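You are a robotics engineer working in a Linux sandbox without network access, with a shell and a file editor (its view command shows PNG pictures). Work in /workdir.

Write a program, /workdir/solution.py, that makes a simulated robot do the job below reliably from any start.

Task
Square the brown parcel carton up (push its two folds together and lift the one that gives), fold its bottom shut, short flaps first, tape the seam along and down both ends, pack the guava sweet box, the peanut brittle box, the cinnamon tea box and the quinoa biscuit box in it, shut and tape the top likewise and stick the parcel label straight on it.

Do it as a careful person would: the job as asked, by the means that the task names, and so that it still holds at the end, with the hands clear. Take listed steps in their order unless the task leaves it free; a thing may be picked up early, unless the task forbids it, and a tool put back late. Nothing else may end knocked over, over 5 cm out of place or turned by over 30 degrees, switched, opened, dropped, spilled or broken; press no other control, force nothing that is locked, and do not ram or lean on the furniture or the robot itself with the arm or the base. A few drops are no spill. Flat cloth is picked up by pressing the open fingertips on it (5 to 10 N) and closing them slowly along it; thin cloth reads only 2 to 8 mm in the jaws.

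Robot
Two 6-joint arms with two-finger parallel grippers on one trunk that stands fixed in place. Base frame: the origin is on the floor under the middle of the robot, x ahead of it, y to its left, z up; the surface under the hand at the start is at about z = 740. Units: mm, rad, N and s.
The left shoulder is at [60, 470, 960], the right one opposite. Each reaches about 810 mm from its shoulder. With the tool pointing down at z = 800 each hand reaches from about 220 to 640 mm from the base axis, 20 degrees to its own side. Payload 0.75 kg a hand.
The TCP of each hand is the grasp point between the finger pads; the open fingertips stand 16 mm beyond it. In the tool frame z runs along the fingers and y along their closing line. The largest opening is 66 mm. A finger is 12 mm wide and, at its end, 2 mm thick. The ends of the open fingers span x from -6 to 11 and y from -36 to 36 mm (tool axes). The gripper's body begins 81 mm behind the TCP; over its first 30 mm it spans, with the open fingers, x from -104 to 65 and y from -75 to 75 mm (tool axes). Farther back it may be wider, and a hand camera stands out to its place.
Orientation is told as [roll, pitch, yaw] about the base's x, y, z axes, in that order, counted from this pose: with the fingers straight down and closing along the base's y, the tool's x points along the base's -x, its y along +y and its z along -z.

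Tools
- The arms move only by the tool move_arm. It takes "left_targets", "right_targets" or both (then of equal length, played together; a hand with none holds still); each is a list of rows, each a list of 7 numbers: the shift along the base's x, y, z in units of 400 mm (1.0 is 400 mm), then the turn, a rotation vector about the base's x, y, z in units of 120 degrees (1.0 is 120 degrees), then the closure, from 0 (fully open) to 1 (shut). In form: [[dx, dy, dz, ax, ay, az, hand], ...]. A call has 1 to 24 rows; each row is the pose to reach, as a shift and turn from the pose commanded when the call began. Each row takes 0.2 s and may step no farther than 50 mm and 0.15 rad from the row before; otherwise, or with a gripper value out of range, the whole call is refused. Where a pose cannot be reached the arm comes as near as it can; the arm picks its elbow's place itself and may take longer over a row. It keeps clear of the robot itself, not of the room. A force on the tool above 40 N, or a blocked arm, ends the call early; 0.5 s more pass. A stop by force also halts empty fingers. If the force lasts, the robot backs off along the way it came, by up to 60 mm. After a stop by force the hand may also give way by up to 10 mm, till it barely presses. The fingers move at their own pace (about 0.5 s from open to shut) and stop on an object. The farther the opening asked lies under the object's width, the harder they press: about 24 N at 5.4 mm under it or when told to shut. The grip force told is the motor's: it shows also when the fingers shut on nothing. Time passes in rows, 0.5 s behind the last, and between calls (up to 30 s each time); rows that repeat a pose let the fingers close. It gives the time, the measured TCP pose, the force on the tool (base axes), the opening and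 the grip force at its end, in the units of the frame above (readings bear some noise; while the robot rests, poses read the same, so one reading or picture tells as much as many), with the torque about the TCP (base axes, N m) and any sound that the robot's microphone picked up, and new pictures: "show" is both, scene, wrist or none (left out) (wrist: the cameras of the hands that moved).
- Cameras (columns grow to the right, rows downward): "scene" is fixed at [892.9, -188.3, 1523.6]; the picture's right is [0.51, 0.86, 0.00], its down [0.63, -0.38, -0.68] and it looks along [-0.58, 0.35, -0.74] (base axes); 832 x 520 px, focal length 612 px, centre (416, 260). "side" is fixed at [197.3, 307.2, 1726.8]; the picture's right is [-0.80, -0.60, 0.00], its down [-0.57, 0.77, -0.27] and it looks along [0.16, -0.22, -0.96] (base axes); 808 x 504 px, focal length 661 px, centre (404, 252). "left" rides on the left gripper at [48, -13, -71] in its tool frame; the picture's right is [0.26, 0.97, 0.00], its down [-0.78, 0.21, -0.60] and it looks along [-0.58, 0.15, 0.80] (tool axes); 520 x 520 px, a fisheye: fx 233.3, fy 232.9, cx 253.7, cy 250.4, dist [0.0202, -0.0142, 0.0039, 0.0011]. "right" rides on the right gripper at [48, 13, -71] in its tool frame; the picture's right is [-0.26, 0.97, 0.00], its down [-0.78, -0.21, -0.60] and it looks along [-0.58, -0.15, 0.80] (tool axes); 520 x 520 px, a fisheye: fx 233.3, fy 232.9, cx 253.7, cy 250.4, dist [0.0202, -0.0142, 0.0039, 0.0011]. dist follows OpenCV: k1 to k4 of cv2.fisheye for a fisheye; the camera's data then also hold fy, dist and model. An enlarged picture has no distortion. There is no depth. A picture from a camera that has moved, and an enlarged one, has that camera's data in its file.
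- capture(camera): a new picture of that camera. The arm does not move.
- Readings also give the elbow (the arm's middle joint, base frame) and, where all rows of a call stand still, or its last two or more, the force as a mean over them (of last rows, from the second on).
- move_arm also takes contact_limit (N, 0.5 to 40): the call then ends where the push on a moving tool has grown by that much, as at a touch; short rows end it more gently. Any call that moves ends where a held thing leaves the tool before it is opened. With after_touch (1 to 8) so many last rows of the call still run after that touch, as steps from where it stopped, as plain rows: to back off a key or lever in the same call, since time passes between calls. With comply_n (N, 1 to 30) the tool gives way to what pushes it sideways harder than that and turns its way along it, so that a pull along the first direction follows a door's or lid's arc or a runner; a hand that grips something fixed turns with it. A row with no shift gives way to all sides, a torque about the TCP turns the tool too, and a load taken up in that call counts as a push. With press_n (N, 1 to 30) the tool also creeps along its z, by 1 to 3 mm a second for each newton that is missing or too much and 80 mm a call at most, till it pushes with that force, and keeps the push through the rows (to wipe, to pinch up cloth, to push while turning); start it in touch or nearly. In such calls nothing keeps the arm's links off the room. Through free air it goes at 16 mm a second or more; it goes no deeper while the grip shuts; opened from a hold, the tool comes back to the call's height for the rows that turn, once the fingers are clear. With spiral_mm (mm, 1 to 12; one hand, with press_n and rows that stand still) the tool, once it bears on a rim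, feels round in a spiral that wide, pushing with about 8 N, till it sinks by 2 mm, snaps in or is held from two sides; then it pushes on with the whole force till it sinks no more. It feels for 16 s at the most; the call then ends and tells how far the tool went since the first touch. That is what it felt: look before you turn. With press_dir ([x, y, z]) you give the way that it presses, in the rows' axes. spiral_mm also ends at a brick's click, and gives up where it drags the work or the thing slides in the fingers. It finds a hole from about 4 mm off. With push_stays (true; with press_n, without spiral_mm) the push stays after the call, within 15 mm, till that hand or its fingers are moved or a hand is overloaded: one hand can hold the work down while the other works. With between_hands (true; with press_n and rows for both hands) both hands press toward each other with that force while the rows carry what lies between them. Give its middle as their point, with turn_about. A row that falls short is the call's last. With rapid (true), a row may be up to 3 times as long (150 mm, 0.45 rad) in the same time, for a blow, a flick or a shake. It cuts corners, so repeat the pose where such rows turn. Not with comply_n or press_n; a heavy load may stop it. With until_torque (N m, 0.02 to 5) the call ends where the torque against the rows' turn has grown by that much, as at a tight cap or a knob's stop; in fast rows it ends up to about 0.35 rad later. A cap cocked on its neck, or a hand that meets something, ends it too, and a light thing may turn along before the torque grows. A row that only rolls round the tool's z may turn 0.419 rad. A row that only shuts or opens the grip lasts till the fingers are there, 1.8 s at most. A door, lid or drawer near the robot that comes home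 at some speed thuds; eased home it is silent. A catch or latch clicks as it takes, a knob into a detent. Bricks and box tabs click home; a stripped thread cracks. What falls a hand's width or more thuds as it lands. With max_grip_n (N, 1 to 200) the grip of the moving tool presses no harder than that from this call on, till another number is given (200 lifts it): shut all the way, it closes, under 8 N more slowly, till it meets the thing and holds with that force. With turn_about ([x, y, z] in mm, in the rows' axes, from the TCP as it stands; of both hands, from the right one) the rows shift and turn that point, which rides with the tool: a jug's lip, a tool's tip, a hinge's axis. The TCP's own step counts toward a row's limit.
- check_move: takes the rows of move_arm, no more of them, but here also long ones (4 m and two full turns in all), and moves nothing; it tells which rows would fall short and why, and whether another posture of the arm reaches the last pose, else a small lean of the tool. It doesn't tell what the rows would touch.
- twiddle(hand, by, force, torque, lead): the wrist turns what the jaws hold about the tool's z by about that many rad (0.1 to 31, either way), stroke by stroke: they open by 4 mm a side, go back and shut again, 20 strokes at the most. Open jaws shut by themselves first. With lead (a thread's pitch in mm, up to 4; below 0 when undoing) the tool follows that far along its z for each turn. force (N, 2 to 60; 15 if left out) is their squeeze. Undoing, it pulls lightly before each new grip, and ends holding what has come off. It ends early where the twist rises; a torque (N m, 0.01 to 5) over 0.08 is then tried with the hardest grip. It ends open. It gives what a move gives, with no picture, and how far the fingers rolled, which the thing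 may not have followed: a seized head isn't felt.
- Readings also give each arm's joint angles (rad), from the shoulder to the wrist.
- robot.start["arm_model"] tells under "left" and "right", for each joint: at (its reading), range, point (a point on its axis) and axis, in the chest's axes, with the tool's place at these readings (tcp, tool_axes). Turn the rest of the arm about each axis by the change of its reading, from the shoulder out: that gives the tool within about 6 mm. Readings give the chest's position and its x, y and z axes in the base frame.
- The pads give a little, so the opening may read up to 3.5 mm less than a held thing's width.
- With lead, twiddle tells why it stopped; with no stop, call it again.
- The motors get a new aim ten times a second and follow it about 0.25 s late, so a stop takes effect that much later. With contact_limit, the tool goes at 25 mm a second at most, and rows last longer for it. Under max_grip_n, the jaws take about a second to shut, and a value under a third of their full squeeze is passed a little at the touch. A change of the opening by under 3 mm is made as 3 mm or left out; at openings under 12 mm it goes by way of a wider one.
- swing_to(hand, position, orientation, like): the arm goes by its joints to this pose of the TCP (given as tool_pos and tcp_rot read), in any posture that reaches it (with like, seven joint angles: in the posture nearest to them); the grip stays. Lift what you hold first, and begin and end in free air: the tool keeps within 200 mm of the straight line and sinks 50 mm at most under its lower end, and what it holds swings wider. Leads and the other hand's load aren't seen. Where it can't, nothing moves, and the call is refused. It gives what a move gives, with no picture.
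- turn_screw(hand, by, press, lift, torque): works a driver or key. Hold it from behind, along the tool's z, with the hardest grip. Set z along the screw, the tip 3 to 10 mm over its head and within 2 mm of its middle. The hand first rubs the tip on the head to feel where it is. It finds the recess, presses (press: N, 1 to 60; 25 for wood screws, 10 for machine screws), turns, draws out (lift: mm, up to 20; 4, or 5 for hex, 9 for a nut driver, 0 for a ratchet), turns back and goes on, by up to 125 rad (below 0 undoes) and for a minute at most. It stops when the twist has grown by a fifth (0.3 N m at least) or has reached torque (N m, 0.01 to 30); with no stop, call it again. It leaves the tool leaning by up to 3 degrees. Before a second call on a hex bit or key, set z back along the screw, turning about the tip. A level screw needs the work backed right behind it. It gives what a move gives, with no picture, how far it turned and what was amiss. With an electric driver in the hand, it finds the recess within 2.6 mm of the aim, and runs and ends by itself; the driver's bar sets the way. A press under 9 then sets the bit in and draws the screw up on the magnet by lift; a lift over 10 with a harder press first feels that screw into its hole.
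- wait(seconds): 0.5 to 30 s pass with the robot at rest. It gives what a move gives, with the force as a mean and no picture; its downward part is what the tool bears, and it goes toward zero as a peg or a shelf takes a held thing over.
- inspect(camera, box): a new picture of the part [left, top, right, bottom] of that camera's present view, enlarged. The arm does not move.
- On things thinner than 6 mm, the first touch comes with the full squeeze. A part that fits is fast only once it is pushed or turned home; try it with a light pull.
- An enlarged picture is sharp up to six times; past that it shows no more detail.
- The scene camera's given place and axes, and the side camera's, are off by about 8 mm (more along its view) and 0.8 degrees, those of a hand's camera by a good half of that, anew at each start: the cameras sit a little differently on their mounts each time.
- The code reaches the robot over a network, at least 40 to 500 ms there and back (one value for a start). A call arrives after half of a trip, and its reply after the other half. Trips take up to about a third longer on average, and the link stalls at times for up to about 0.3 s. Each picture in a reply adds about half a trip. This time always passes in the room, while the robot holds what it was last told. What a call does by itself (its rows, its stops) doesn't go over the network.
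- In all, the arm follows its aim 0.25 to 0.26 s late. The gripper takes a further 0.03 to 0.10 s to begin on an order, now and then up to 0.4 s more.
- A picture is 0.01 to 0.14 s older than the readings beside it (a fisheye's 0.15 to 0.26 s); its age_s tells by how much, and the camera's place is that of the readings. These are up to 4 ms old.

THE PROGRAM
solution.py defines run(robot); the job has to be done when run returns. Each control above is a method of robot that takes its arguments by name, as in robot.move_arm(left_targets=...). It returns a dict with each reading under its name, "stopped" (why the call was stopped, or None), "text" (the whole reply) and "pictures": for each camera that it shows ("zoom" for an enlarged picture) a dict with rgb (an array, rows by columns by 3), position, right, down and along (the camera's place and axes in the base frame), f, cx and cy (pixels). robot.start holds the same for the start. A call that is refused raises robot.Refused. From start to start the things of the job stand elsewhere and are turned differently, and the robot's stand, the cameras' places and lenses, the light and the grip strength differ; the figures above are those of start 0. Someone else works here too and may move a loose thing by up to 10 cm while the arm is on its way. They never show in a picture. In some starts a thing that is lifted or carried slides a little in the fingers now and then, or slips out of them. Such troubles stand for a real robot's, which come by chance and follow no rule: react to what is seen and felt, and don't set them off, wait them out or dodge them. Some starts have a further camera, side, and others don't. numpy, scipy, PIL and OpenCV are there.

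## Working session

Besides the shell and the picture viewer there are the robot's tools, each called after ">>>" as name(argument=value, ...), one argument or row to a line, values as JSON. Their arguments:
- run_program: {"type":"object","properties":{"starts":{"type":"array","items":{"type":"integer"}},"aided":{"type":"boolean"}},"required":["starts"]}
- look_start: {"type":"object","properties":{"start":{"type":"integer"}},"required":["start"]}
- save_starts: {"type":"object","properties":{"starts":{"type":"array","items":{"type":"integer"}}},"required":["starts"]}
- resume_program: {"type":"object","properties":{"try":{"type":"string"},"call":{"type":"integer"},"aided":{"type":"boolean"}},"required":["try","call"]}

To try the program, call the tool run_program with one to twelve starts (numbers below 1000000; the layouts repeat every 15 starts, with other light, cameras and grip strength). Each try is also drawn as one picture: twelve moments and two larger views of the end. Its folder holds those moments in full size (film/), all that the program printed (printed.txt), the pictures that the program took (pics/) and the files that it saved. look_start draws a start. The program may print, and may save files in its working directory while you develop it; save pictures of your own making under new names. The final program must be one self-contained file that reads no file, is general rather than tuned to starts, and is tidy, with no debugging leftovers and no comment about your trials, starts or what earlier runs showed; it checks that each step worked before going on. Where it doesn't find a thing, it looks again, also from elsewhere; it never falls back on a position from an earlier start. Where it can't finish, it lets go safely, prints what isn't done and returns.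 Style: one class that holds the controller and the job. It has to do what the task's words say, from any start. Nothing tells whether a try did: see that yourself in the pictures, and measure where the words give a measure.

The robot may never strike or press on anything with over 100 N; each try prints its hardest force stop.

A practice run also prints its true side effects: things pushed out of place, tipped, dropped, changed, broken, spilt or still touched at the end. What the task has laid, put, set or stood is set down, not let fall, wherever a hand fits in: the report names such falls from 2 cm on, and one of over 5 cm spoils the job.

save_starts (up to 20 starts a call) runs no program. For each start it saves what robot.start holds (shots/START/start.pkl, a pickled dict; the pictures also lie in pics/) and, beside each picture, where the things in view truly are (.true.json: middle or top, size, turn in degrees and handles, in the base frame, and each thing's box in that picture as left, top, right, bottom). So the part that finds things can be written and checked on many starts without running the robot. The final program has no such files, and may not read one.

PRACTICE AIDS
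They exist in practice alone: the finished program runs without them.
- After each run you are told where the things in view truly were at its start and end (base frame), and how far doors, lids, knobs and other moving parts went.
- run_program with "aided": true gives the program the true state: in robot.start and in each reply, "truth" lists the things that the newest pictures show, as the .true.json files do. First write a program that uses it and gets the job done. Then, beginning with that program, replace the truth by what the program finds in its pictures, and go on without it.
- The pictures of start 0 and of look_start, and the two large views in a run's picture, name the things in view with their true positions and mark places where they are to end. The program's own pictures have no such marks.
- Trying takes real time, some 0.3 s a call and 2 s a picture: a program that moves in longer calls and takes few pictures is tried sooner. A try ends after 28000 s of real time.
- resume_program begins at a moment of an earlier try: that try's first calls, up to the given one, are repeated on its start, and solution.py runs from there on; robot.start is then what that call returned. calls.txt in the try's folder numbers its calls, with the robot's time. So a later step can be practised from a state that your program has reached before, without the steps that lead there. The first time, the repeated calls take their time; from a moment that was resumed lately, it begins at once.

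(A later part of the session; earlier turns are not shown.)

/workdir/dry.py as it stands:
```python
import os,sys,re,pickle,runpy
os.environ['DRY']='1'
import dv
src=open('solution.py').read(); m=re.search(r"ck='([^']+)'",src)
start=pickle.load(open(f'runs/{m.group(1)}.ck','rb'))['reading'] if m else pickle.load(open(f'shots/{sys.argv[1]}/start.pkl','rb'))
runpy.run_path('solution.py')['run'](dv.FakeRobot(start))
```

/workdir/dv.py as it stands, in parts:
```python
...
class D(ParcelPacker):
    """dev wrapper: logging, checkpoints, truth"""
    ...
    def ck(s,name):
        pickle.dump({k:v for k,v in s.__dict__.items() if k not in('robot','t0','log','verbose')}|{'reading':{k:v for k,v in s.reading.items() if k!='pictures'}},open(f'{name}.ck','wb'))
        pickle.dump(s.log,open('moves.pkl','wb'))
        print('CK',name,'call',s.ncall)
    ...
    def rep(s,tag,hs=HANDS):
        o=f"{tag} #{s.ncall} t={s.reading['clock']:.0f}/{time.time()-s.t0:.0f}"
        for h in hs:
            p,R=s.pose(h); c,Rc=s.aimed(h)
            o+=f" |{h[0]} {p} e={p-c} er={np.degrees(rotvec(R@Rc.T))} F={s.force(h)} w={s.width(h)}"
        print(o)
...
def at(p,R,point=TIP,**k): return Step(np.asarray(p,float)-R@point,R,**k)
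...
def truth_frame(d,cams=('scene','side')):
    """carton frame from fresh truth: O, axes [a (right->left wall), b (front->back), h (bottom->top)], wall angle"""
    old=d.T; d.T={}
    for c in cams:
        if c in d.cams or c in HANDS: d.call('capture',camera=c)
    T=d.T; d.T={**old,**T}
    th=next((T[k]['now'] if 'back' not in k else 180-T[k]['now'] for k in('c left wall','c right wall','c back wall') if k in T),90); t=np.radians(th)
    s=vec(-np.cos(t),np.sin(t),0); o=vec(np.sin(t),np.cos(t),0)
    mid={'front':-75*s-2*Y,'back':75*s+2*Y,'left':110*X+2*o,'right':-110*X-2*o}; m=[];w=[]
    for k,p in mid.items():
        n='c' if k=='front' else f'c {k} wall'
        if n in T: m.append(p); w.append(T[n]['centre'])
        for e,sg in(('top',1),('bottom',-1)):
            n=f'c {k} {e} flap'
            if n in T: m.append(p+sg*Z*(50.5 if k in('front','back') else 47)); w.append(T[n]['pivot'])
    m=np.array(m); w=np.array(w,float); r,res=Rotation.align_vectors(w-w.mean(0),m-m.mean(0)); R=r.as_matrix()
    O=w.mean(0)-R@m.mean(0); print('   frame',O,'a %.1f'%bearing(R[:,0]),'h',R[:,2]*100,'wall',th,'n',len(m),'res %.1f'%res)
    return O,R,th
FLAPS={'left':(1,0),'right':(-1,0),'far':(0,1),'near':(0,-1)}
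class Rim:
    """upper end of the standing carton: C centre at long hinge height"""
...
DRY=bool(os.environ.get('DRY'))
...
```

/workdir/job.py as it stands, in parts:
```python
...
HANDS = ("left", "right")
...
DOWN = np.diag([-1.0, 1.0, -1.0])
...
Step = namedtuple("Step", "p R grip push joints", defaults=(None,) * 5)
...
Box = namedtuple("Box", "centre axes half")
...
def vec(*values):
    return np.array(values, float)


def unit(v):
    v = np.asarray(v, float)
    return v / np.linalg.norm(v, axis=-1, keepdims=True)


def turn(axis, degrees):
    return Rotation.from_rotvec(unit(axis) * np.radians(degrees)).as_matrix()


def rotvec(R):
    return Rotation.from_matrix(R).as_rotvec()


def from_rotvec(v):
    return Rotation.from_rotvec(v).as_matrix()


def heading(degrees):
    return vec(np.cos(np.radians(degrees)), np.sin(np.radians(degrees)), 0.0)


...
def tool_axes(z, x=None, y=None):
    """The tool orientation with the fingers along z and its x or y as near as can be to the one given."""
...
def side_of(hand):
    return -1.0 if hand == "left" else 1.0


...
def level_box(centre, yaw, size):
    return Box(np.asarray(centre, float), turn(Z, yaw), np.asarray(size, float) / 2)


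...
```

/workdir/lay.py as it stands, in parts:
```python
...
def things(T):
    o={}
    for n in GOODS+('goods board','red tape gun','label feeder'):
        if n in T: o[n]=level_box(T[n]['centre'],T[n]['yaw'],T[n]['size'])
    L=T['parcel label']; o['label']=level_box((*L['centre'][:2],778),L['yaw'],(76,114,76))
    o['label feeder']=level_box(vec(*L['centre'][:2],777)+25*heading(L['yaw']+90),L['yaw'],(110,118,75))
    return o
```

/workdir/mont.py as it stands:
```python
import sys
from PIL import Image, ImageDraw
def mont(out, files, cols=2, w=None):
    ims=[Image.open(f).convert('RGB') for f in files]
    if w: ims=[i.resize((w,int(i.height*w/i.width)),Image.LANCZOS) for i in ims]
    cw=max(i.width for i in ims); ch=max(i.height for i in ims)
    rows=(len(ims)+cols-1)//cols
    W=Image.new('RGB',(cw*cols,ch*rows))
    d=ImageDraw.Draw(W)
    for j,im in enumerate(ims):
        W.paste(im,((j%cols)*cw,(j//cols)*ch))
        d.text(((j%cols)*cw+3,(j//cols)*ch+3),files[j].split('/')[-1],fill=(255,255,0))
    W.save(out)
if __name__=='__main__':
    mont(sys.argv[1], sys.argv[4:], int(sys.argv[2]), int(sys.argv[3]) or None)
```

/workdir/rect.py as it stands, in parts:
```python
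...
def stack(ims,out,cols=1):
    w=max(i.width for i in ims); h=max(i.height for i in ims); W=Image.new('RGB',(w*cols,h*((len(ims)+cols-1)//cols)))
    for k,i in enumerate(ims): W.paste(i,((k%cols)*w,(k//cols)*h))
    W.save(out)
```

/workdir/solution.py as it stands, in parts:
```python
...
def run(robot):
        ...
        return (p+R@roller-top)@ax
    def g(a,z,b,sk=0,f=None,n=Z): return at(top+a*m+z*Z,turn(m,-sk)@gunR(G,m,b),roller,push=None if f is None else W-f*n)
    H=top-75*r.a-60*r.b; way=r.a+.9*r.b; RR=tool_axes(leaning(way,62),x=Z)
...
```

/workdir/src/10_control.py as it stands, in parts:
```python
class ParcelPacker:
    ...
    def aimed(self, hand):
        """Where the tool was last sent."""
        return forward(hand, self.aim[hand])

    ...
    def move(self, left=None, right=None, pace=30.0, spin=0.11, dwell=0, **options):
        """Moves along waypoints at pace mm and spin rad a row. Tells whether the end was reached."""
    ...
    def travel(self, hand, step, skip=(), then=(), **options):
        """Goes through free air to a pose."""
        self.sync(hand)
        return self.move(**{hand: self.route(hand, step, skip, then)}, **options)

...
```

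>>> resume_program(
  try="044_start11",
  call=343,
  aided=true,
)

```text
start 11: the program crashed; ended at 628 s after 7 calls; force stops 0; side effects: parcel front bottom is still touched; parcel gun is still touched; picture: runs/047_start11/film.png
truly, at the start (base frame, mm): brown parcel carton middle [372.0, 294.0, 742.0], turned -88.0 degrees; guava sweet box middle [328.0, -54.0, 768.0], turned -89.0 degrees; brown parcel carton inside top [328.0, 292.0, 818.0], turned -88.0 degrees; peanut brittle box middle [331.0, -166.0, 766.0], turned -89.0 degrees; cinnamon tea box middle [414.0, -52.0, 769.0], turned -89.0 degrees; quinoa biscuit box middle [417.0, -164.0, 767.0], turned -89.0 degrees; parcel label middle [533.0, -31.0, 815.0], turned -110.0 degrees; brown parcel carton left top flap middle [456.0, 332.0, 748.0], turned to 0.0 degrees (shut 90.0, open 0.0); brown parcel carton left wall middle [371.0, 329.0, 748.0], turned to 2.0 degrees (shut 90.0, open 0.0); brown parcel carton front top flap middle [461.0, 297.0, 742.0], turned to 0.0 degrees (shut 90.0, open 0.0); goods board middle [373.0, -109.0, 744.0], turned -89.0 degrees; brown parcel carton left bottom flap middle [286.0, 326.0, 748.0], turned to 0.0 degrees (shut 90.0, open 0.0); brown parcel carton back bottom flap middle [289.0, 141.0, 751.0], turned to 0.0 degrees (shut 90.0, open 0.0); brown parcel carton front bottom flap middle [283.0, 291.0, 742.0], turned to 0.0 degrees (shut 90.0, open 0.0); brown parcel carton back wall middle [378.0, 144.0, 751.0], turned to 178.0 degrees (shut 90.0, open 0.0); brown parcel carton back top flap middle [466.0, 147.0, 751.0], turned to 0.0 degrees (shut 90.0, open 0.0)
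truly, at the end (base frame, mm): brown parcel carton middle [346.0, 276.0, 866.0], turned -99.0 degrees; guava sweet box middle [328.0, -54.0, 768.0], turned -89.0 degrees; brown parcel carton inside top [422.0, 264.0, 911.0], turned -99.0 degrees; peanut brittle box middle [331.0, -166.0, 766.0], turned -89.0 degrees; cinnamon tea box middle [414.0, -52.0, 769.0], turned -89.0 degrees; quinoa biscuit box middle [417.0, -164.0, 767.0], turned -89.0 degrees; parcel label middle [533.0, -31.0, 815.0], turned -110.0 degrees; brown parcel carton right bottom flap middle [411.0, 191.0, 913.0], turned to 89.9 degrees (shut 90.0, open 0.0); red tape gun middle [464.0, 459.0, 1168.0], turned -103.0 degrees; brown parcel carton front bottom flap middle [384.0, 270.0, 917.0], turned to 90.2 degrees (shut 90.0, open 0.0); brown parcel carton right wall middle [405.0, 153.0, 866.0], turned to 89.7 degrees (shut 90.0, open 0.0); brown parcel carton back bottom flap middle [460.0, 258.0, 917.0], turned to 90.1 degrees (shut 90.0, open 0.0); brown parcel carton right top flap middle [405.0, 154.0, 782.0], turned to 1.4 degrees (shut 90.0, open 0.0); brown parcel carton left bottom flap middle [434.0, 337.0, 913.0], turned to 89.9 degrees (shut 90.0, open 0.0); brown parcel carton front top flap middle [347.0, 276.0, 778.0], turned to 1.1 degrees (shut 90.0, open 0.0); brown parcel carton back wall middle [498.0, 252.0, 867.0], turned to 90.3 degrees (shut 90.0, open 0.0)
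truly, parts that move: brown parcel carton left top flap turns from 90 (shut) to 0 (open) degrees: 0 at the start, 0 to 0 on the way, 0 at the end; brown parcel carton left wall turns from 90 (shut) to 0 (open) degrees: 2 at the start, 2 to 2 on the way, 2 at the end; brown parcel carton front top flap turns from 90 (shut) to 0 (open) degrees: 0 at the start, 0 to 1.1 on the way, 1.1 at the end; brown parcel carton left bottom flap turns from 90 (shut) to 0 (open) degrees: 0 at the start, 0 to 89.9 on the way, 89.9 at the end; brown parcel carton back bottom flap turns from 90 (shut) to 0 (open) degrees: 0 at the start, 0 to 90.1 on the way, 90.1 at the end; brown parcel carton front bottom flap turns from 90 (shut) to 0 (open) degrees: 0 at the start, 0 to 90.2 on the way, 90.2 at the end; brown parcel carton back wall turns from 90 (shut) to 0 (open) degrees: 178 at the start, 90.3 to 178 on the way, 90.3 at the end; brown parcel carton back top flap turns from 90 (shut) to 0 (open) degrees: 0 at the start, 0 to 0 on the way, 0 at the end
   frame [422.  263.9 866.2] a 81.3 h [  -0.    -0.1 -100. ] wall 89.7 n 7 res 1.0
[-64.2  -2.8  54.6  -0.2]
hold #350 t=628/22 |r [338.6 190.4 927.6] e=[-0.7  1.4  4. ] er=[ 0.4 -0.4  0.3] F=[ 2.5  5.  19.5] w=19.9
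Traceback (most recent call last):
  File "solution.py", line 16, in run
    d.move([g(0,35,10),g(-100,30,0),g(-135,20,-12),g(-140,-15,B),g(-134,-48,B)],pace=15,dwell=1); say('beside'); t0=tq(); a=-110
    ~~~~~~^^^^^^^^^^^^^^^^^^^^^^^^^^^^^^^^^^^^^^^^^^^^^^^^^^^^^^^^^^^^^^^^^^^^^^^^^^^^^^^^^^^^^^
  File "/workdir/job.py", line 311, in move
    rows = self.plan(paths, pace, spin)
  File "/workdir/job.py", line 290, in plan
    raise Trouble(f"the {h} hand cannot reach {np.round(step.p if step.p is not None else 0)}")
job.Trouble: the left hand cannot reach [ 386.    8. 1067.]
```

```bash
cd /workdir && sed -i 's/B=-27/B=-24/; s/def g(a,z,b,sk=0,f=None,n=Z): return at(top+a\*m+z\*Z,turn(m,-sk)/def g(a,z,b,sk=0,f=None,n=Z): return at(top+a*m+z*Z,turn(m,-4 if b<-15 else 0)/' solution.py && python3 - <<'EOF'
import pickle
# make the dry run use the freshest truth only
s=open('/workdir/dv.py').read()
s=s.replace("    old=d.T; d.T={}\n","    if DRY and hasattr(d,'frame'): return d.frame\n    old=d.T; d.T={}\n").replace("    return O,R,th\nFLAPS","    d.frame=O,R,th\n    return O,R,th\nFLAPS")
open('/workdir/dv.py','w').write(s)
EOF
python3 dry.py | tail -1 | cut -c1-100
```

```text
down #393 t=752/1 |l [441.9 384.3 778.4] e=[0. 0. 0.] er=[0. 0. 0.] F=[-1.9 -0.2 -4.8] w=21.8 |r [38
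```

>>> resume_program(
  try="044_start11",
  call=343,
  aided=true,
)

```text
start 11: the program ran to its end; ended at 754 s after 74 calls; force stops 1, the hardest at 40 N; side effects: none; picture: runs/048_start11/film.png
truly, at the start (base frame, mm): brown parcel carton middle [372.0, 294.0, 742.0], turned -88.0 degrees; guava sweet box middle [328.0, -54.0, 768.0], turned -89.0 degrees; brown parcel carton inside top [328.0, 292.0, 818.0], turned -88.0 degrees; peanut brittle box middle [331.0, -166.0, 766.0], turned -89.0 degrees; cinnamon tea box middle [414.0, -52.0, 769.0], turned -89.0 degrees; quinoa biscuit box middle [417.0, -164.0, 767.0], turned -89.0 degrees; parcel label middle [533.0, -31.0, 815.0], turned -110.0 degrees; brown parcel carton left top flap middle [456.0, 332.0, 748.0], turned to 0.0 degrees (shut 90.0, open 0.0); brown parcel carton left wall middle [371.0, 329.0, 748.0], turned to 2.0 degrees (shut 90.0, open 0.0); brown parcel carton front top flap middle [461.0, 297.0, 742.0], turned to 0.0 degrees (shut 90.0, open 0.0); goods board middle [373.0, -109.0, 744.0], turned -89.0 degrees; brown parcel carton left bottom flap middle [286.0, 326.0, 748.0], turned to 0.0 degrees (shut 90.0, open 0.0); brown parcel carton back bottom flap middle [289.0, 141.0, 751.0], turned to 0.0 degrees (shut 90.0, open 0.0); brown parcel carton front bottom flap middle [283.0, 291.0, 742.0], turned to 0.0 degrees (shut 90.0, open 0.0); brown parcel carton back wall middle [378.0, 144.0, 751.0], turned to 178.0 degrees (shut 90.0, open 0.0); brown parcel carton back top flap middle [466.0, 147.0, 751.0], turned to 0.0 degrees (shut 90.0, open 0.0)
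truly, at the end (base frame, mm): brown parcel carton middle [469.0, 256.0, 792.0], turned -102.0 degrees; guava sweet box middle [328.0, -54.0, 768.0], turned -89.0 degrees; brown parcel carton inside top [394.0, 271.0, 748.0], turned -102.0 degrees; peanut brittle box middle [331.0, -166.0, 766.0], turned -89.0 degrees; cinnamon tea box middle [414.0, -52.0, 769.0], turned -89.0 degrees; quinoa biscuit box middle [417.0, -164.0, 767.0], turned -89.0 degrees; parcel label middle [533.0, -31.0, 815.0], turned -110.0 degrees; brown parcel carton left wall middle [416.0, 380.0, 792.0], turned to 89.6 degrees (shut 90.0, open 0.0); brown parcel carton right wall middle [371.0, 161.0, 792.0], turned to 89.6 degrees (shut 90.0, open 0.0); brown parcel carton left top flap middle [416.0, 379.0, 877.0], turned to 1.4 degrees (shut 90.0, open 0.0); brown parcel carton right top flap middle [372.0, 162.0, 877.0], turned to 1.5 degrees (shut 90.0, open 0.0); brown parcel carton left bottom flap middle [409.0, 343.0, 746.0], turned to 89.9 degrees (shut 90.0, open 0.0); brown parcel carton right bottom flap middle [379.0, 198.0, 746.0], turned to 89.9 degrees (shut 90.0, open 0.0); brown parcel carton front top flap middle [469.0, 256.0, 881.0], turned to 0.5 degrees (shut 90.0, open 0.0); brown parcel carton front bottom flap middle [432.0, 263.0, 742.0], turned to 90.2 degrees (shut 90.0, open 0.0); red tape gun middle [451.0, 610.0, 769.0], turned -14.0 degrees
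truly, parts that move: brown parcel carton left top flap turns from 90 (shut) to 0 (open) degrees: 0 at the start, 0 to 1.4 on the way, 1.4 at the end; brown parcel carton left wall turns from 90 (shut) to 0 (open) degrees: 2 at the start, 2 to 89.7 on the way, 89.6 at the end; brown parcel carton front top flap turns from 90 (shut) to 0 (open) degrees: 0 at the start, 0 to 1.1 on the way, 0.5 at the end; brown parcel carton left bottom flap turns from 90 (shut) to 0 (open) degrees: 0 at the start, 0 to 90 on the way, 89.9 at the end; brown parcel carton back bottom flap turns from 90 (shut) to 0 (open) degrees: 0 at the start, 0 to 90.1 on the way, 90 at the end; brown parcel carton front bottom flap turns from 90 (shut) to 0 (open) degrees: 0 at the start, 0 to 90.3 on the way, 90.2 at the end; brown parcel carton back wall turns from 90 (shut) to 0 (open) degrees: 178 at the start, 90.3 to 178 on the way, 90.4 at the end; brown parcel carton back top flap turns from 90 (shut) to 0 (open) degrees: 0 at the start, 0 to 1.2 on the way, 0.8 at the end
7.3] beta 4 21.8 tq 0.02 [-65.2  -1.9  53.9   0.3]
  sound 363 heard: rip
top 363 [-104.1   -0.6   14.6] beta 10 21.8 tq 0.11 
  sound 364 heard: rip
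a40 364 [-43.1  -1.2  14.4] beta 10 21.8 tq 0.01 
   frame [422.1 264.2 866.2] a 81.2 h [  -0.1   -0.1 -100. ] wall 89.7 n 9 res 1.6
  sound 367 heard: snap
off 367 [203.5  -1.   97.8] beta 19 21.8 tq 0.13 
end: wall 90/90 bottom L90,R90,F90,B90 top L2,R1,F1,B1 c [346.0, 276.0, 866.0] -99.0 90 in [422.0, 264.0, 911.0] -99.0
[-65.9  -3.4  54.9  -0.1]
gun down #378 t=699/124 |l [391.7 606.4 770. ] e=[ 0.9  2.1 -0. ] er=[ 0.3 -0.2 -0.2] F=[-2.7 -1.7  2.3] w=21.8
CK gunback call 380
   frame [422.3 264.3 866.3] a 81.1 h [   0.1    0.1 -100. ] wall 89.7 n 9 res 1.8
lam 16
   frame [424.7 266.8 879.6] a 81.8 h [  1.    3.5 -99.9] wall 89.7 n 10 res 1.9
lam 10
   frame [424.3 266.4 880.6] a 81.8 h [   1.     2.4 -100. ] wall 89.7 n 10 res 1.9
hug #400 t=729/159 |l [442.5 393.3 890.3] e=[ 0.1  0.2 -2.2] er=[ 0.2 -0.1  0.1] F=[ 6.6 11.3 -4.5] w=59.9 |r [400.5 136.6 888.2] e=[-1.6  1.2 -4.2] er=[-0.4  0.   0.1] F=[ -5.4 -15.6   3.2] w=59.1
CK hug call 400
lift #401 t=731/162 |l [442.1 392.4 930.9] e=[-0.3 -0.7 -1.5] er=[0.1 0.3 0. ] F=[ 5.9  9.5 -3.9] w=59.9 |r [400.2 136.2 924.3] e=[-1.9  0.7 -8.1] er=[-0.6  0.5  0.2] F=[ 3.9 -0.9 -4.2] w=59.1
   frame [423.5 265.5 904.9] a 81.6 h [  -0.4    2.2 -100. ] wall 89.7 n 10 res 1.8
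half #404 t=736/172 |l [417.2 393.5 904.5] e=[-0.4  0.  -1.5] er=[ 0.4  0.6 -0.5] F=[-2.7  5.7  0.6] w=59.6 |r [368.5 138.9 901.7] e=[-2.   1.  -4.3] er=[-0.3  0.7  0.2] F=[-1.9 -7.5  0.9] w=58.8
   frame [415.4 263.1 901.8] a 80.0 h [ 98.5 -17.4  -0.9] wall 89.7 n 10 res 1.8
round #408 t=743/184 |l [443.2 390.1 811.6] e=[ 1.4  5.8 -0.3] er=[ 0.1 -0.5  0.2] F=[ 8.4 10.6 -2.9] w=59.9 |r [395.  141.9 847.8] e=[ 6.9 10.2 35.9] er=[ 3.4 -0.6 -1. ] F=[ -9.5 -21.2  21.6] w=59.4
   frame [391.5 272.7 792.3] a 78.4 h [ -0.  -0. 100.] wall 89.6 n 11 res 1.6
  !! 411 ['stopped in row 5 (right hand): the force on the tool passed its limit at 40 N (the readings are from after the stop); the commanded pose is now the measured one']
down #411 t=745/189 |l [442.4 396.3 790.4] e=[0. 0. 0.] er=[0. 0. 0.] F=[ 0.3  1.4 -1.5] w=59.9 |r [397.3 146.5 848.2] e=[0. 0. 0.] er=[0. 0. 0.] F=[-0.4 -1.5  3.4] w=59.1
   frame [393.5 270.6 792.3] a 78.4 h [  0.  -0. 100.] wall 89.6 n 9 res 1.5
up: wall 90/90 bottom L90,R90,F90,B90 top L1,R2,F0,B1 c [469.0, 256.0, 792.0] -102.0 90 in [394.0, 271.0, 748.0] -102.0
CK up call 417
```

```bash
cd /workdir && head -22 runs/048_start11/printed.txt | cut -c1-200; ls runs/048_start11/film; python3 mont.py v/m.png 2 640 runs/048_start11/end_right.png runs/048_start11/up_scene.png runs/048_start11/film/09* runs/048_start11/film/10*
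```

```text
   frame [422.  263.9 866.2] a 81.3 h [  -0.    -0.1 -100. ] wall 89.7 n 7 res 1.0
[-64.2  -2.8  54.6  -0.2]
hold #350 t=627/22 |r [338.9 189.8 927.7] e=[-0.4  0.8  4.1] er=[ 0.3 -0.2  0.4] F=[ 1.6  0.8 18.4] w=19.9
beside 352 [-135.3   -1.6  -52.7] beta -24 21.8 tq -0.03 
touch 353 [-110.4   -0.5  -53.6] beta -23 22.7 tq -0.41 
z-48 a-106 354 [-109.3   -1.   -53.8] beta -23 23.0 tq -0.51 
z-48 a-105 355 [-109.1   -1.2  -53.8] beta -23 23.0 tq -0.50 
  sound 356 heard: rip
z-36 a-104 356 [-109.2   -2.7  -40.6] beta -22 23.0 tq -0.57 
  sound 357 heard: rip
z-24 a-105 357 [-109.    -2.3  -28.3] beta -22 23.0 tq -0.56 
z-12 a-106 358 [-109.    -2.4  -17.7] beta -23 23.0 tq -0.54 
  sound 359 heard: rip
z-2 a-107 359 [-109.    -2.4   -7.1] beta -23 23.0 tq -0.51 
over 361 [-103.9   -0.8   17.3] beta 4 21.8 tq 0.02 [-65.2  -1.9  53.9   0.3]
  sound 363 heard: rip
top 363 [-104.1   -0.6   14.6] beta 10 21.8 tq 0.11 
  sound 364 heard: rip
a40 364 [-43.1  -1.2  14.4] beta 10 21.8 tq 0.01 
   frame [422.1 264.2 866.2] a 81.2 h [  -0.1   -0.1 -100. ] wall 89.7 n 9 res 1.6
  sound 367 heard: snap
off 367 [203.5  -1.   97.8] beta 19 21.8 tq 0.13 
00_609s.png
01_609s.png
02_642s.png
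03_662s.png
04_699s.png
05_703s.png
06_723s.png
07_731s.png
08_736s.png
09_743s.png
10_753s.png
11_754s.png
```

View /workdir/v/m.png

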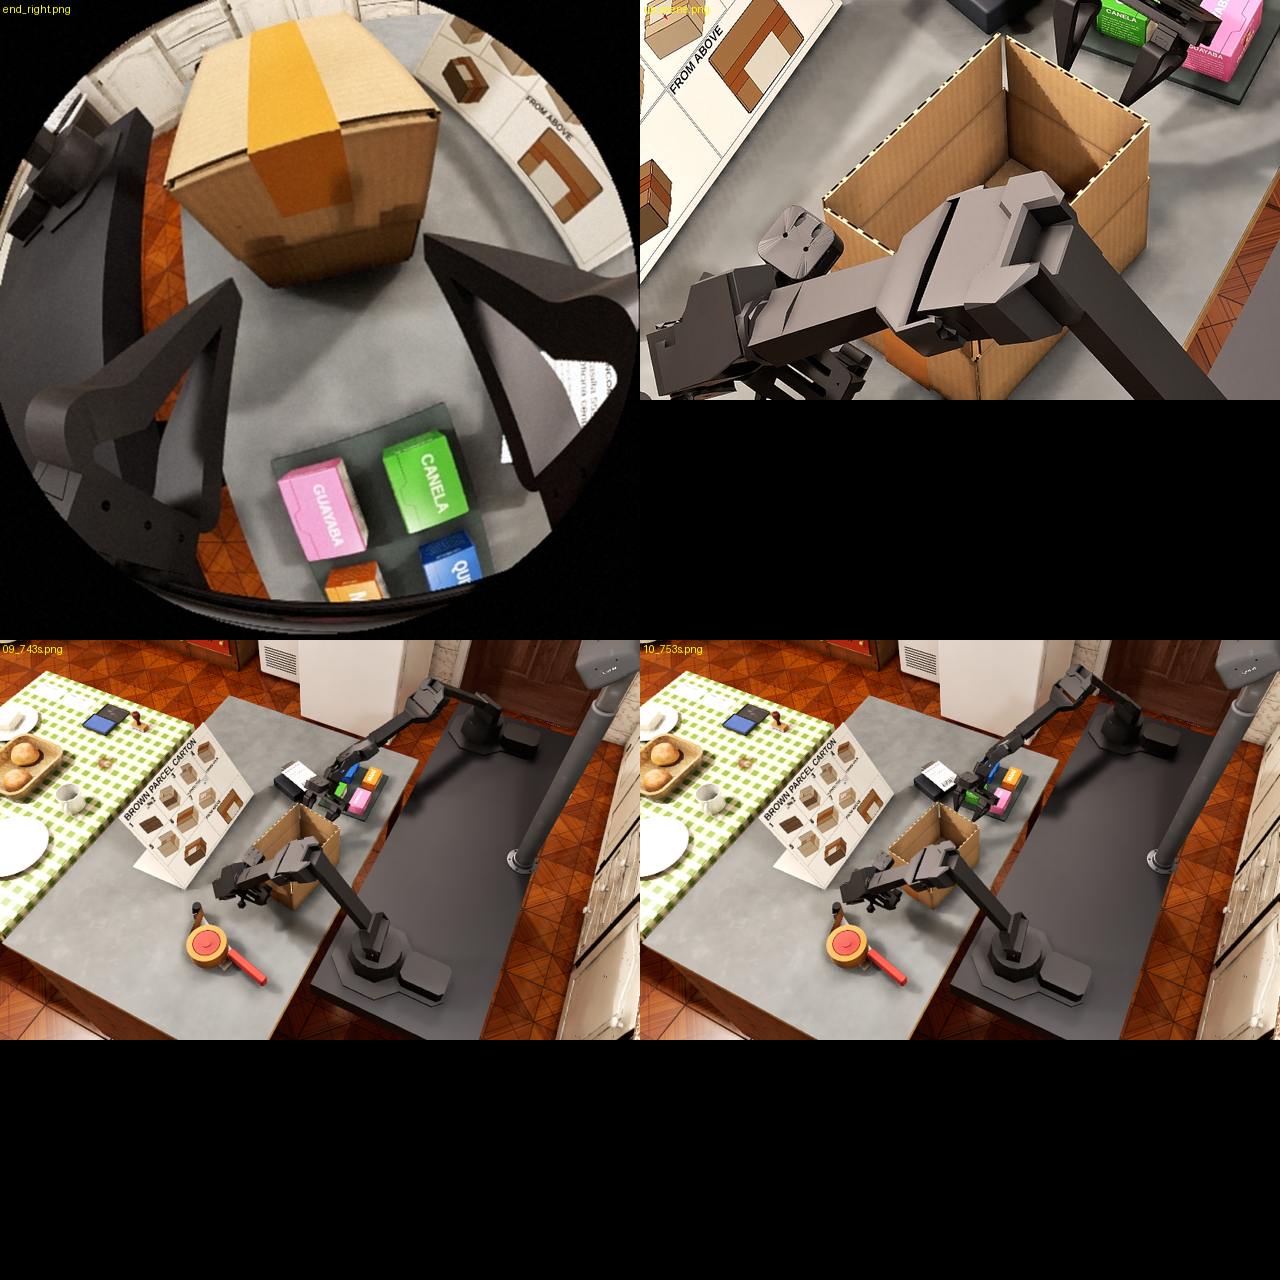

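```bash
cd /workdir; for r in 013 014 018 021; do echo "## $r"; cat runs/${r}_start*/solution.py; done; cut -c1-220 runs/021_start11/printed.txt
```

```text
## 013
import sys; sys.path.insert(0,'/workdir')
from dv import *
def run(robot):
    d=D(robot); d.cached()
    c=vec(*d.T['c']['centre']); e=heading(d.T['c']['yaw']); n=np.cross(Z,e)   # e: from A to C
    A=c-110*e; C=c+260*e; A[2]=743; C[2]=751
    RL=tool_axes(leaning(e,45),x=-n); RR=tool_axes(leaning(-e,28),x=-n)
    d.move(at(A-15*e+80*Z,RL,grip=1,joints=True),at(C+10*e+80*Z,RR,grip=1,joints=True))
    d.move(at(A-8*e+8*Z,RL),at(C+8*e+8*Z,RR),dwell=2)
    d.move(at(A-6*e,RL),at(C+6*e,RR),dwell=3,pace=5)
    def show(k):
        d.rep(k); print('   tips',tipof(d,'left')-A,tipof(d,'right')-C)
        zoomh(d,k+'l','left',tipof(d,'left'),45); zoomh(d,k+'r','right',tipof(d,'right'),45); d.see(k,cams=['side'])
    show('a0')
    d.move(at(A-2*e,RL,push=3*e),at(C+2*e,RR,push=-3*e),dwell=3,pace=2); show('a1'); d.ck('touch')
    for i,(F,up) in enumerate([(6,2),(8,10),(12,10),(16,10),(20,10),(25,10),(30,10)]):
        u=unit(C+up*Z-A)
        ok=d.move(at(A-2*e,RL,push=F*u),at(C+2*e+up*Z,RR,push=-F*u),dwell=3,pace=3); show(f'b{i}')
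        if not ok or d.T['c left wall']['now']>8: break
    d.ck('end')
## 014
import sys; sys.path.insert(0,'/workdir')
from dv import *
def run(robot):
    d=D(robot,ck='013_start11/end')
    for h in HANDS: d.push[h]=d.push[h]*0.6
    c=vec(*d.T['c']['centre']); e=heading(d.T['c']['yaw']); n=np.cross(Z,e)   # e: from A to C
    A=c-110*e; B=c+110*e; A[2]=743; B[2]=744
    RL=d.aimed('left')[1]
    def show(k):
        d.rep(k); print('   tips',tipof(d,'left')-A,tipof(d,'right')-B); d.see(k,c+50*Z,300,cams=['side'])
    for th,F in [(15,8),(25,6),(35,5),(45,4),(55,3),(65,3),(75,2),(85,2),(90,2),(97,2)]:
        C=B+150*(e*np.cos(np.radians(th))+Z*np.sin(np.radians(th)))+2*e+2*Z; u=unit(C-A)
        RR=tool_axes(leaning(-e,28+th*0.42),x=-n)
        ok=d.move(Step(push=F*e),at(C,RR,push=-F*u),dwell=2,pace=8)
        if th in(25,45,65,90,97): show(f'c{th}')
        if th==90: d.ck('t90')
    d.move(Step(push=0*e),at(C+30*e,RR,push=0*e),dwell=2,pace=5); show('rel30')
    d.move(Step(push=0*e),at(C+60*e+40*Z,RR,push=0*e),dwell=2,pace=8); show('rel60')
    d.call('wait',seconds=10); show('wait')
    d.ck('end')
## 018
import sys; sys.path.insert(0,'/workdir')
from dv import *
def run(robot):
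    d=D(robot,ck='014_start11/t90')
    c=vec(*d.T['c']['centre']); e=heading(d.T['c']['yaw']); n=np.cross(Z,e)   # e: from A to C
    A=c-110*e; B=c+110*e; A[2]=743; B[2]=744
    RL=d.aimed('left')[1]; RR=d.aimed('right')[1]; C=tipof(d,'right'); A0=tipof(d,'left')
    def show(k):
        d.rep(k); print('   tips',tipof(d,'left')-B,tipof(d,'right')-B); d.see(k,c+80*Z,250,cams=['scene'])
    def go(th,F):
        a=np.radians(th-90); P=B+turn(n,th-90)@(A0-B); u=unit(C-P)
        return d.move(at(P,RL,push=F*u),at(C,RR,push=-F*u),dwell=1,pace=8)
    for th in (90,100,110,120,130,140):
        go(th,6)
        if th in(100,120,140): show(f'o{th}')
    for th,F in ((130,5),(120,4),(110,3),(100,3),(90,2)): go(th,F)
    show('back')
    d.move(at(A0-20*e,RL,push=0*e),at(C+30*e,RR,push=0*e),pace=6,dwell=2); show('rel')
    d.ck('end')
## 021
import sys; sys.path.insert(0,'/workdir')
from dv import *
def show(d,k,P):
    d.rep(k,['left']); d.see(k,P,230,cams=['scene'])
def run(robot):
    d=D(robot,ck='018_start11/end')
    d.move(Step(d.aimed('left')[0]+vec(0,40,150)),Step(d.aimed('right')[0]+vec(-40,-100,60)))
    d.move(right=Step(vec(300,-150,1000),DOWN,joints=True))
    O,F,th=truth_frame(d); a,b,h=F.T
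    d.things['carton']=Box(O,F,vec(122,80,127))
    P=O+(75*np.sin(np.radians(th))+2)*b-75*np.cos(np.radians(th))*a-(126.5-55)*h
    z=turn(Z,25)@h
    R=tool_axes(z,y=b)
    d.travel('left',at(P-75*z+22*Z,R,grip=0))
    d.move([at(P-30*z+22*Z,R),at(P,R)],pace=15,dwell=2); d.move(Step(grip=1),dwell=4); show(d,'pinch',O)
    d.ck('pinch')
    p0,R0=d.aimed('left')
    def carry(O2,F2):
        M=F2@F.T; return Step(O2+M@(p0-O),M@R0)
    G=np.stack([Y,X,Z*-1],1); G[:,1]=np.cross(G[:,2],G[:,0]); goal=vec(420,280,866.5)
    w=rotvec(G@F.T)
    d.move(carry(O+25*Z,F),pace=10,dwell=3); show(d,'lift',O)
    d.move([carry(O*(1-f)+goal*f+Z*(25+50*np.sin(np.pi*f)**.7),from_rotvec(w*f)@F) for f in(.15,.3,.5,.7,.85,.999)],pace=20,dwell=3)
    show(d,'hang',goal); truth_frame(d)
    d.move(carry(goal-2*Z,G),pace=5,dwell=3); show(d,'set',goal)
    d.move(Step(grip=0.6),dwell=3); d.move(Step(d.aimed('left')[0]-90*d.aimed('left')[1][:,2])); 
    O,F,th=truth_frame(d); show(d,'free',goal); d.ck('stand')
    a=unit(F[:,0]*vec(1,1,0)); b=np.cross(a,Z)   # a: to the left, b: away from the robot
    for s in (1,-1):
        H=O*vec(1,1,0)+s*112*a+913.5*Z; inw=-s*a
        R=tool_axes(-Z,x=-b)
        def pt(phi,r,off=4): return H+(r*np.cos(np.radians(phi))+off*np.sin(np.radians(phi)))*Z+(r*np.sin(np.radians(phi))-off*np.cos(np.radians(phi)))*inw+10*b
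        d.move([at(pt(0,110,25),R,grip=1),at(pt(0,68,14),R)],pace=25,dwell=1)
        d.move([at(pt(p,r),R) for p,r in((5,64),(20,58),(35,54),(50,50),(70,47),(90,45))],pace=6,dwell=1); show(d,f'f{s}_90',goal)
        d.move([at(pt(p,r,2),R) for p,r in((105,45),(120,45),(135,45),(142,45))],pace=6,dwell=2); show(d,f'f{s}_135',goal)
        d.move([at(pt(90,45),R),at(pt(90,45)+90*Z,R)],pace=15,dwell=1); O,F,th=truth_frame(d); show(d,f'f{s}_free',goal)
        a=unit(F[:,0]*vec(1,1,0)); b=np.cross(a,Z)
    d.ck('short')
   frame [379.8 288.8 818.6] a 94.1 h [99.7  7.2  0. ] wall 84.2 n 9 res 1.3
pinch #76 t=97/18 |l [296.8 263.3 894.8] e=[ 0.3 -2.3 -0.3] er=[-0.1  0.1 -0.4] F=[-1.  -2.7  6.3] w=2.8
pinch: wall 84/84 bottom L0,R-0,F0,B2 top L0,R-0,F0,B0 c [379.0, 296.0, 742.0] -86.0 0 in [335.0, 293.0, 818.0] -86.0
CK pinch call 77
lift #78 t=100/23 |l [296.3 264.5 919.2] e=[-0.2 -1.1 -0.9] er=[-0.   0.5 -0. ] F=[ 0.7 -4.2 -4.4] w=2.5
lift: wall 84/84 bottom L0,R-0,F0,B1 top L0,R-0,F0,B0 c [374.0, 296.0, 763.0] -86.0 2 in [335.0, 293.0, 818.0] -86.0
hang #80 t=105/31 |l [496.4 262.6 974.3] e=[-0.  -0.3 -2.9] er=[0.2 0.2 0.2] F=[-7.7  6.2 -4.4] w=2.5
hang: wall 84/84 bottom L0,R-0,F0,B-2 top L0,R-0,F0,B0 c [347.0, 289.0, 883.0] -89.0 88 in [422.0, 289.0, 931.0] -89.0
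   frame [423.6 282.2 885.9] a 91.1 h [  3.7   1.5 -99.9] wall 83.9 n 10 res 1.7
set #84 t=109/39 |l [499.2 263.7 951.8] e=[2.6 0.8 2.5] er=[-0.  -0.1  0.1] F=[ 4.  -2.7 12.1] w=2.5
set: wall 84/84 bottom L0,R-0,F0,B0 top L0,R-0,F0,B0 c [347.0, 290.0, 867.0] -89.0 90 in [424.0, 291.0, 911.0] -89.0
   frame [422.5 283.  866.2] a 90.9 h [   0.    -0.1 -100. ] wall 83.6 n 10 res 1.1
free #89 t=114/45 |l [ 496.3  224.8 1027.5] e=[-0.3 -0.1 -3.3] er=[ 0.2  0.4 -0. ] F=[-8.1  7.  -3.4] w=26.6
free: wall 84/84 bottom L0,R-0,F0,B0 top L0,R-0,F0,B0 c [346.0, 290.0, 866.0] -89.0 90 in [423.0, 291.0, 911.0] -89.0
CK stand call 90
f1_90 #92 t=124/55 |l [434.8 350.8 933.1] e=[ 0.4  0.6 -0.4] er=[-0.  -0.2  0.2] F=[1.1 0.6 2.9] w=0.0
f1_90: wall 84/84 bottom L2,R-0,F0,B0 top L0,R-0,F0,B0 c [344.0, 219.0, 866.0] -88.0 90 in [421.0, 222.0, 911.0] -88.0
f1_135 #94 t=127/60 |l [446.5 362.9 916.5] e=[12.4 -3.  21.2] er=[-1.5 -3.4 -0.1] F=[ 4.2  0.2 36.1] w=0.0
f1_135: wall 84/84 bottom L4,R-0,F0,B0 top L0,R-0,F-4,B5 c [351.0, 228.0, 874.0] -88.0 90 in [428.0, 234.0, 917.0] -88.0
   frame [421.1 212.1 866.2] a 92.3 h [   0.1    0.1 -100. ] wall 83.6 n 9 res 1.3
f1_free #98 t=130/66 |l [ 433.3  350.2 1024. ] e=[-1.1  0.   0.5] er=[-0.   0.1  0. ] F=[-0.4  0.2 -3.6] w=0.0
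f1_free: wall 84/84 bottom L0,R-0,F0,B0 top L0,R-0,F-4,B1 c [344.0, 217.0, 866.0] -88.0 90 in [421.0, 220.0, 911.0] -88.0
Traceback (most recent call last):
  File "solution.py", line 33, in run
    d.move([at(pt(0,110,25),R,grip=1),at(pt(0,68,14),R)],pace=25,dwell=1)
    ~~~~~~^^^^^^^^^^^^^^^^^^^^^^^^^^^^^^^^^^^^^^^^^^^^^^^^^^^^^^^^^^^^^^^
  File "/workdir/job.py", line 311, in move
    rows = self.plan(paths, pace, spin)
  File "/workdir/job.py", line 290, in plan
    raise Trouble(f"the {h} hand cannot reach {np.round(step.p if step.p is not None else 0)}")
job.Trouble: the left hand cannot reach [ 440.   76. 1040.]
```

```bash
cd /workdir && cat > solution.py <<'EOF'
import sys; sys.path.insert(0,'/workdir')
from dv import *
def run(robot):
    d=D(robot,ck='048_start11/gunback'); O,F,th=truth_frame(d); r=Rim(O,F)
    for k,t in d.T.items():
        if k.endswith(' box') or 'feeder' in k: d.things[k]=level_box(t['centre'],t['yaw'],t['size'])
    d.things['gun']=level_box((450,610,769),-14,(300,130,56)); d.things['carton']=Box(O+38*F[:,2],F,vec(114,79,90))
    lam=-10
    def pair(c,a,th,gap=0,f=0,grip=None):
        M=turn(a,th); x=turn(a,th-45)@-Z; H=c+M@(15*Z-35*np.cross(a,Z)); out=[]
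        for h in HANDS:
            n=a*side_of(h); z=n*np.cos(np.radians(lam))-x*np.sin(np.radians(lam))
            out.append(at(H-n*(114+gap),tool_axes(z,x=x),vec(0,0,16),push=f*n,grip=grip))
        return out
    goal=vec(425,270,819); f=9; a=r.a
    W=[pair(O+15*Z,a,0,f=f)]
    for t in np.linspace(0,1,7)[1:]:
        c=O*(1-t)+goal*t; c[2]=755+126.5*np.cos(t*np.pi/2)+79*np.sin(t*np.pi/2); W.append(pair(c,a,90*t,f=f))
    for h,st,w in zip(HANDS,pair(O+30*Z,a,0,45,grip=.25),zip(*W)): d.travel(h,st,then=w)
    d.things.pop('carton')
    d.move(*pair(O,a,0,8),pace=15,dwell=1); d.move(*pair(O,a,0,0,f),pace=3,dwell=2); d.rep('hug'); d.ck('hug')
    d.move(*W[0],pace=6,dwell=1); d.rep('lift'); truth_frame(d)
    d.move(*zip(*W[1:]),pace=12,spin=.08,dwell=1); d.rep('round'); truth_frame(d)
    d.move(*pair(goal-2*Z,a,90,0,f),pace=5,dwell=1); d.rep('down')
    d.move(*pair(goal,a,90,3,0),pace=3,dwell=1); d.move(*pair(goal+20*Z,a,90,45,0),pace=15)
    if DRY: d.frame=goal,turn(a,90)@F,90
    O,F,th=truth_frame(d); d.ck('side')
    d.things['carton']=Box(O+38*F[:,2],F,vec(114,79,90))
    d.travel('right',Step(vec(300,-150,1000),DOWN))
    h=-F[:,2]; P=O+77*Z-(126.5-55)*h; z=turn(Z,25)@h; R=tool_axes(z,y=Z)
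    a=unit(np.cross(Z,h)); F=np.stack([a,np.cross(h,a),h],1)
    d.travel('left',at(P-75*z+22*Z,R,grip=0)); d.things.pop('carton')
    d.move([at(P-30*z+22*Z,R),at(P,R)],pace=15,dwell=2); d.move(Step(grip=1),dwell=4); d.rep('pinch',['left'])
    p0,R0=d.aimed('left')
    def carry(O2,F2):
        M=F2@F.T; return Step(O2+M@(p0-O),M@R0)
    a=heading(85); G=np.stack([a,np.cross(-Z,a),-Z],1); goal=vec(410,330,792.5); w=rotvec(G@F.T)
    d.move(carry(O+25*Z,F),pace=10,dwell=1)
    d.move([carry(O*(1-f)+goal*f+Z*(25+25*np.sin(np.pi*f)**.7),from_rotvec(w*f)@F) for f in(.15,.3,.5,.7,.85,.999)],pace=20,dwell=2); truth_frame(d)
    d.move(carry(goal-1*Z,G),pace=5,dwell=2); d.rep('set',['left'])
    d.move(Step(grip=0.6),dwell=3); d.move(Step(d.aimed('left')[0]-90*d.aimed('left')[1][:,2])); truth_frame(d); d.ck('stand')
    for k,t in d.T.items():
        if k.endswith(' box') or 'feeder' in k or 'label' in k or 'board' in k: print(k,t['centre'],t['yaw'],t['size'])
EOF
python3 dry.py | grep -v frame | cut -c1-130
```

```text
hug #387 t=729/0 |l [405.5 398.1 883.2] e=[0. 0. 0.] er=[0. 0. 0.] F=[ 0.4 -0.6 -3.9] w=45.9 |r [365.7 141.7 883.2] e=[0. 0. 0.] e
lift #388 t=731/0 |l [405.5 398.1 898.2] e=[0. 0. 0.] er=[0. 0. 0.] F=[ 0.4 -0.6 -3.9] w=45.9 |r [365.7 141.7 898.2] e=[0. 0. 0.] 
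round #390 t=738/0 |l [461.6 395.6 871. ] e=[0. 0. 0.] er=[0. 0. 0.] F=[ 0.4 -0.6 -3.9] w=45.9 |r [421.9 139.2 871. ] e=[0. 0. 0.]
down #391 t=740/0 |l [461.6 395.6 854. ] e=[0. 0. 0.] er=[0. 0. 0.] F=[ 0.4 -0.6 -3.9] w=45.9 |r [421.9 139.2 854. ] e=[0. 0. 0.] Traceback (most recent call last):
  File "/workdir/dry.py", line 6, in <module>
    runpy.run_path('solution.py')['run'](dv.FakeRobot(start))
    ~~~~~~~~~~~~~~~~~~~~~~~~~~~~~~~~~~~~^^^^^^^^^^^^^^^^^^^^^
  File "solution.py", line 25, in run
    d.move(*pair(goal,a,90,3,0),pace=3,dwell=1); d.move(*pair(goal+20*Z,a,90,45,0),pace=15)
                                                 ~~~~~~^^^^^^^^^^^^^^^^^^^^^^^^^^^^^^^^^^^^
  File "/workdir/job.py", line 311, in move
    rows = self.plan(paths, pace, spin)
  File "/workdir/job.py", line 290, in plan
    raise Trouble(f"the {h} hand cannot reach {np.round(step.p if step.p is not None else 0)}")
job.Trouble: the left hand cannot reach [469. 440. 876.]
```

```bash
cd /workdir && sed -i 's/lam=-10/lam=0/; s/15\*Z-35\*np.cross/15*Z-44*np.cross/; s/goal=vec(425,270,819)/goal=vec(420,262,819)/' solution.py && python3 dry.py | grep -v frame | cut -c1-130
```

```text
Traceback (most recent call last):
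  File "/workdir/dry.py", line 6, in <module>
    runpy.run_path('solution.py')['run'](dv.FakeRobot(start))
    ~~~~~~~~~~~~~~~~~~~~~~~~~~~~~~~~~~~~^^^^^^^^^^^^^^^^^^^^^
  File "solution.py", line 19, in run
    for h,st,w in zip(HANDS,pair(O+30*Z,a,0,45,grip=.25),zip(*W)): d.travel(h,st,then=w)
                                                                   ~~~~~~~~^^^^^^^^^^^^^
  File "/workdir/job.py", line 427, in travel
    return self.move(**{hand: self.route(hand, step, skip, then)}, **options)
                              ~~~~~~~~~~^^^^^^^^^^^^^^^^^^^^^^^^
  File "/workdir/job.py", line 395, in route
    raise Trouble(f"the {hand} hand cannot reach {np.round(step.p)}")
job.Trouble: the left hand cannot reach [405. 444. 911.]
```

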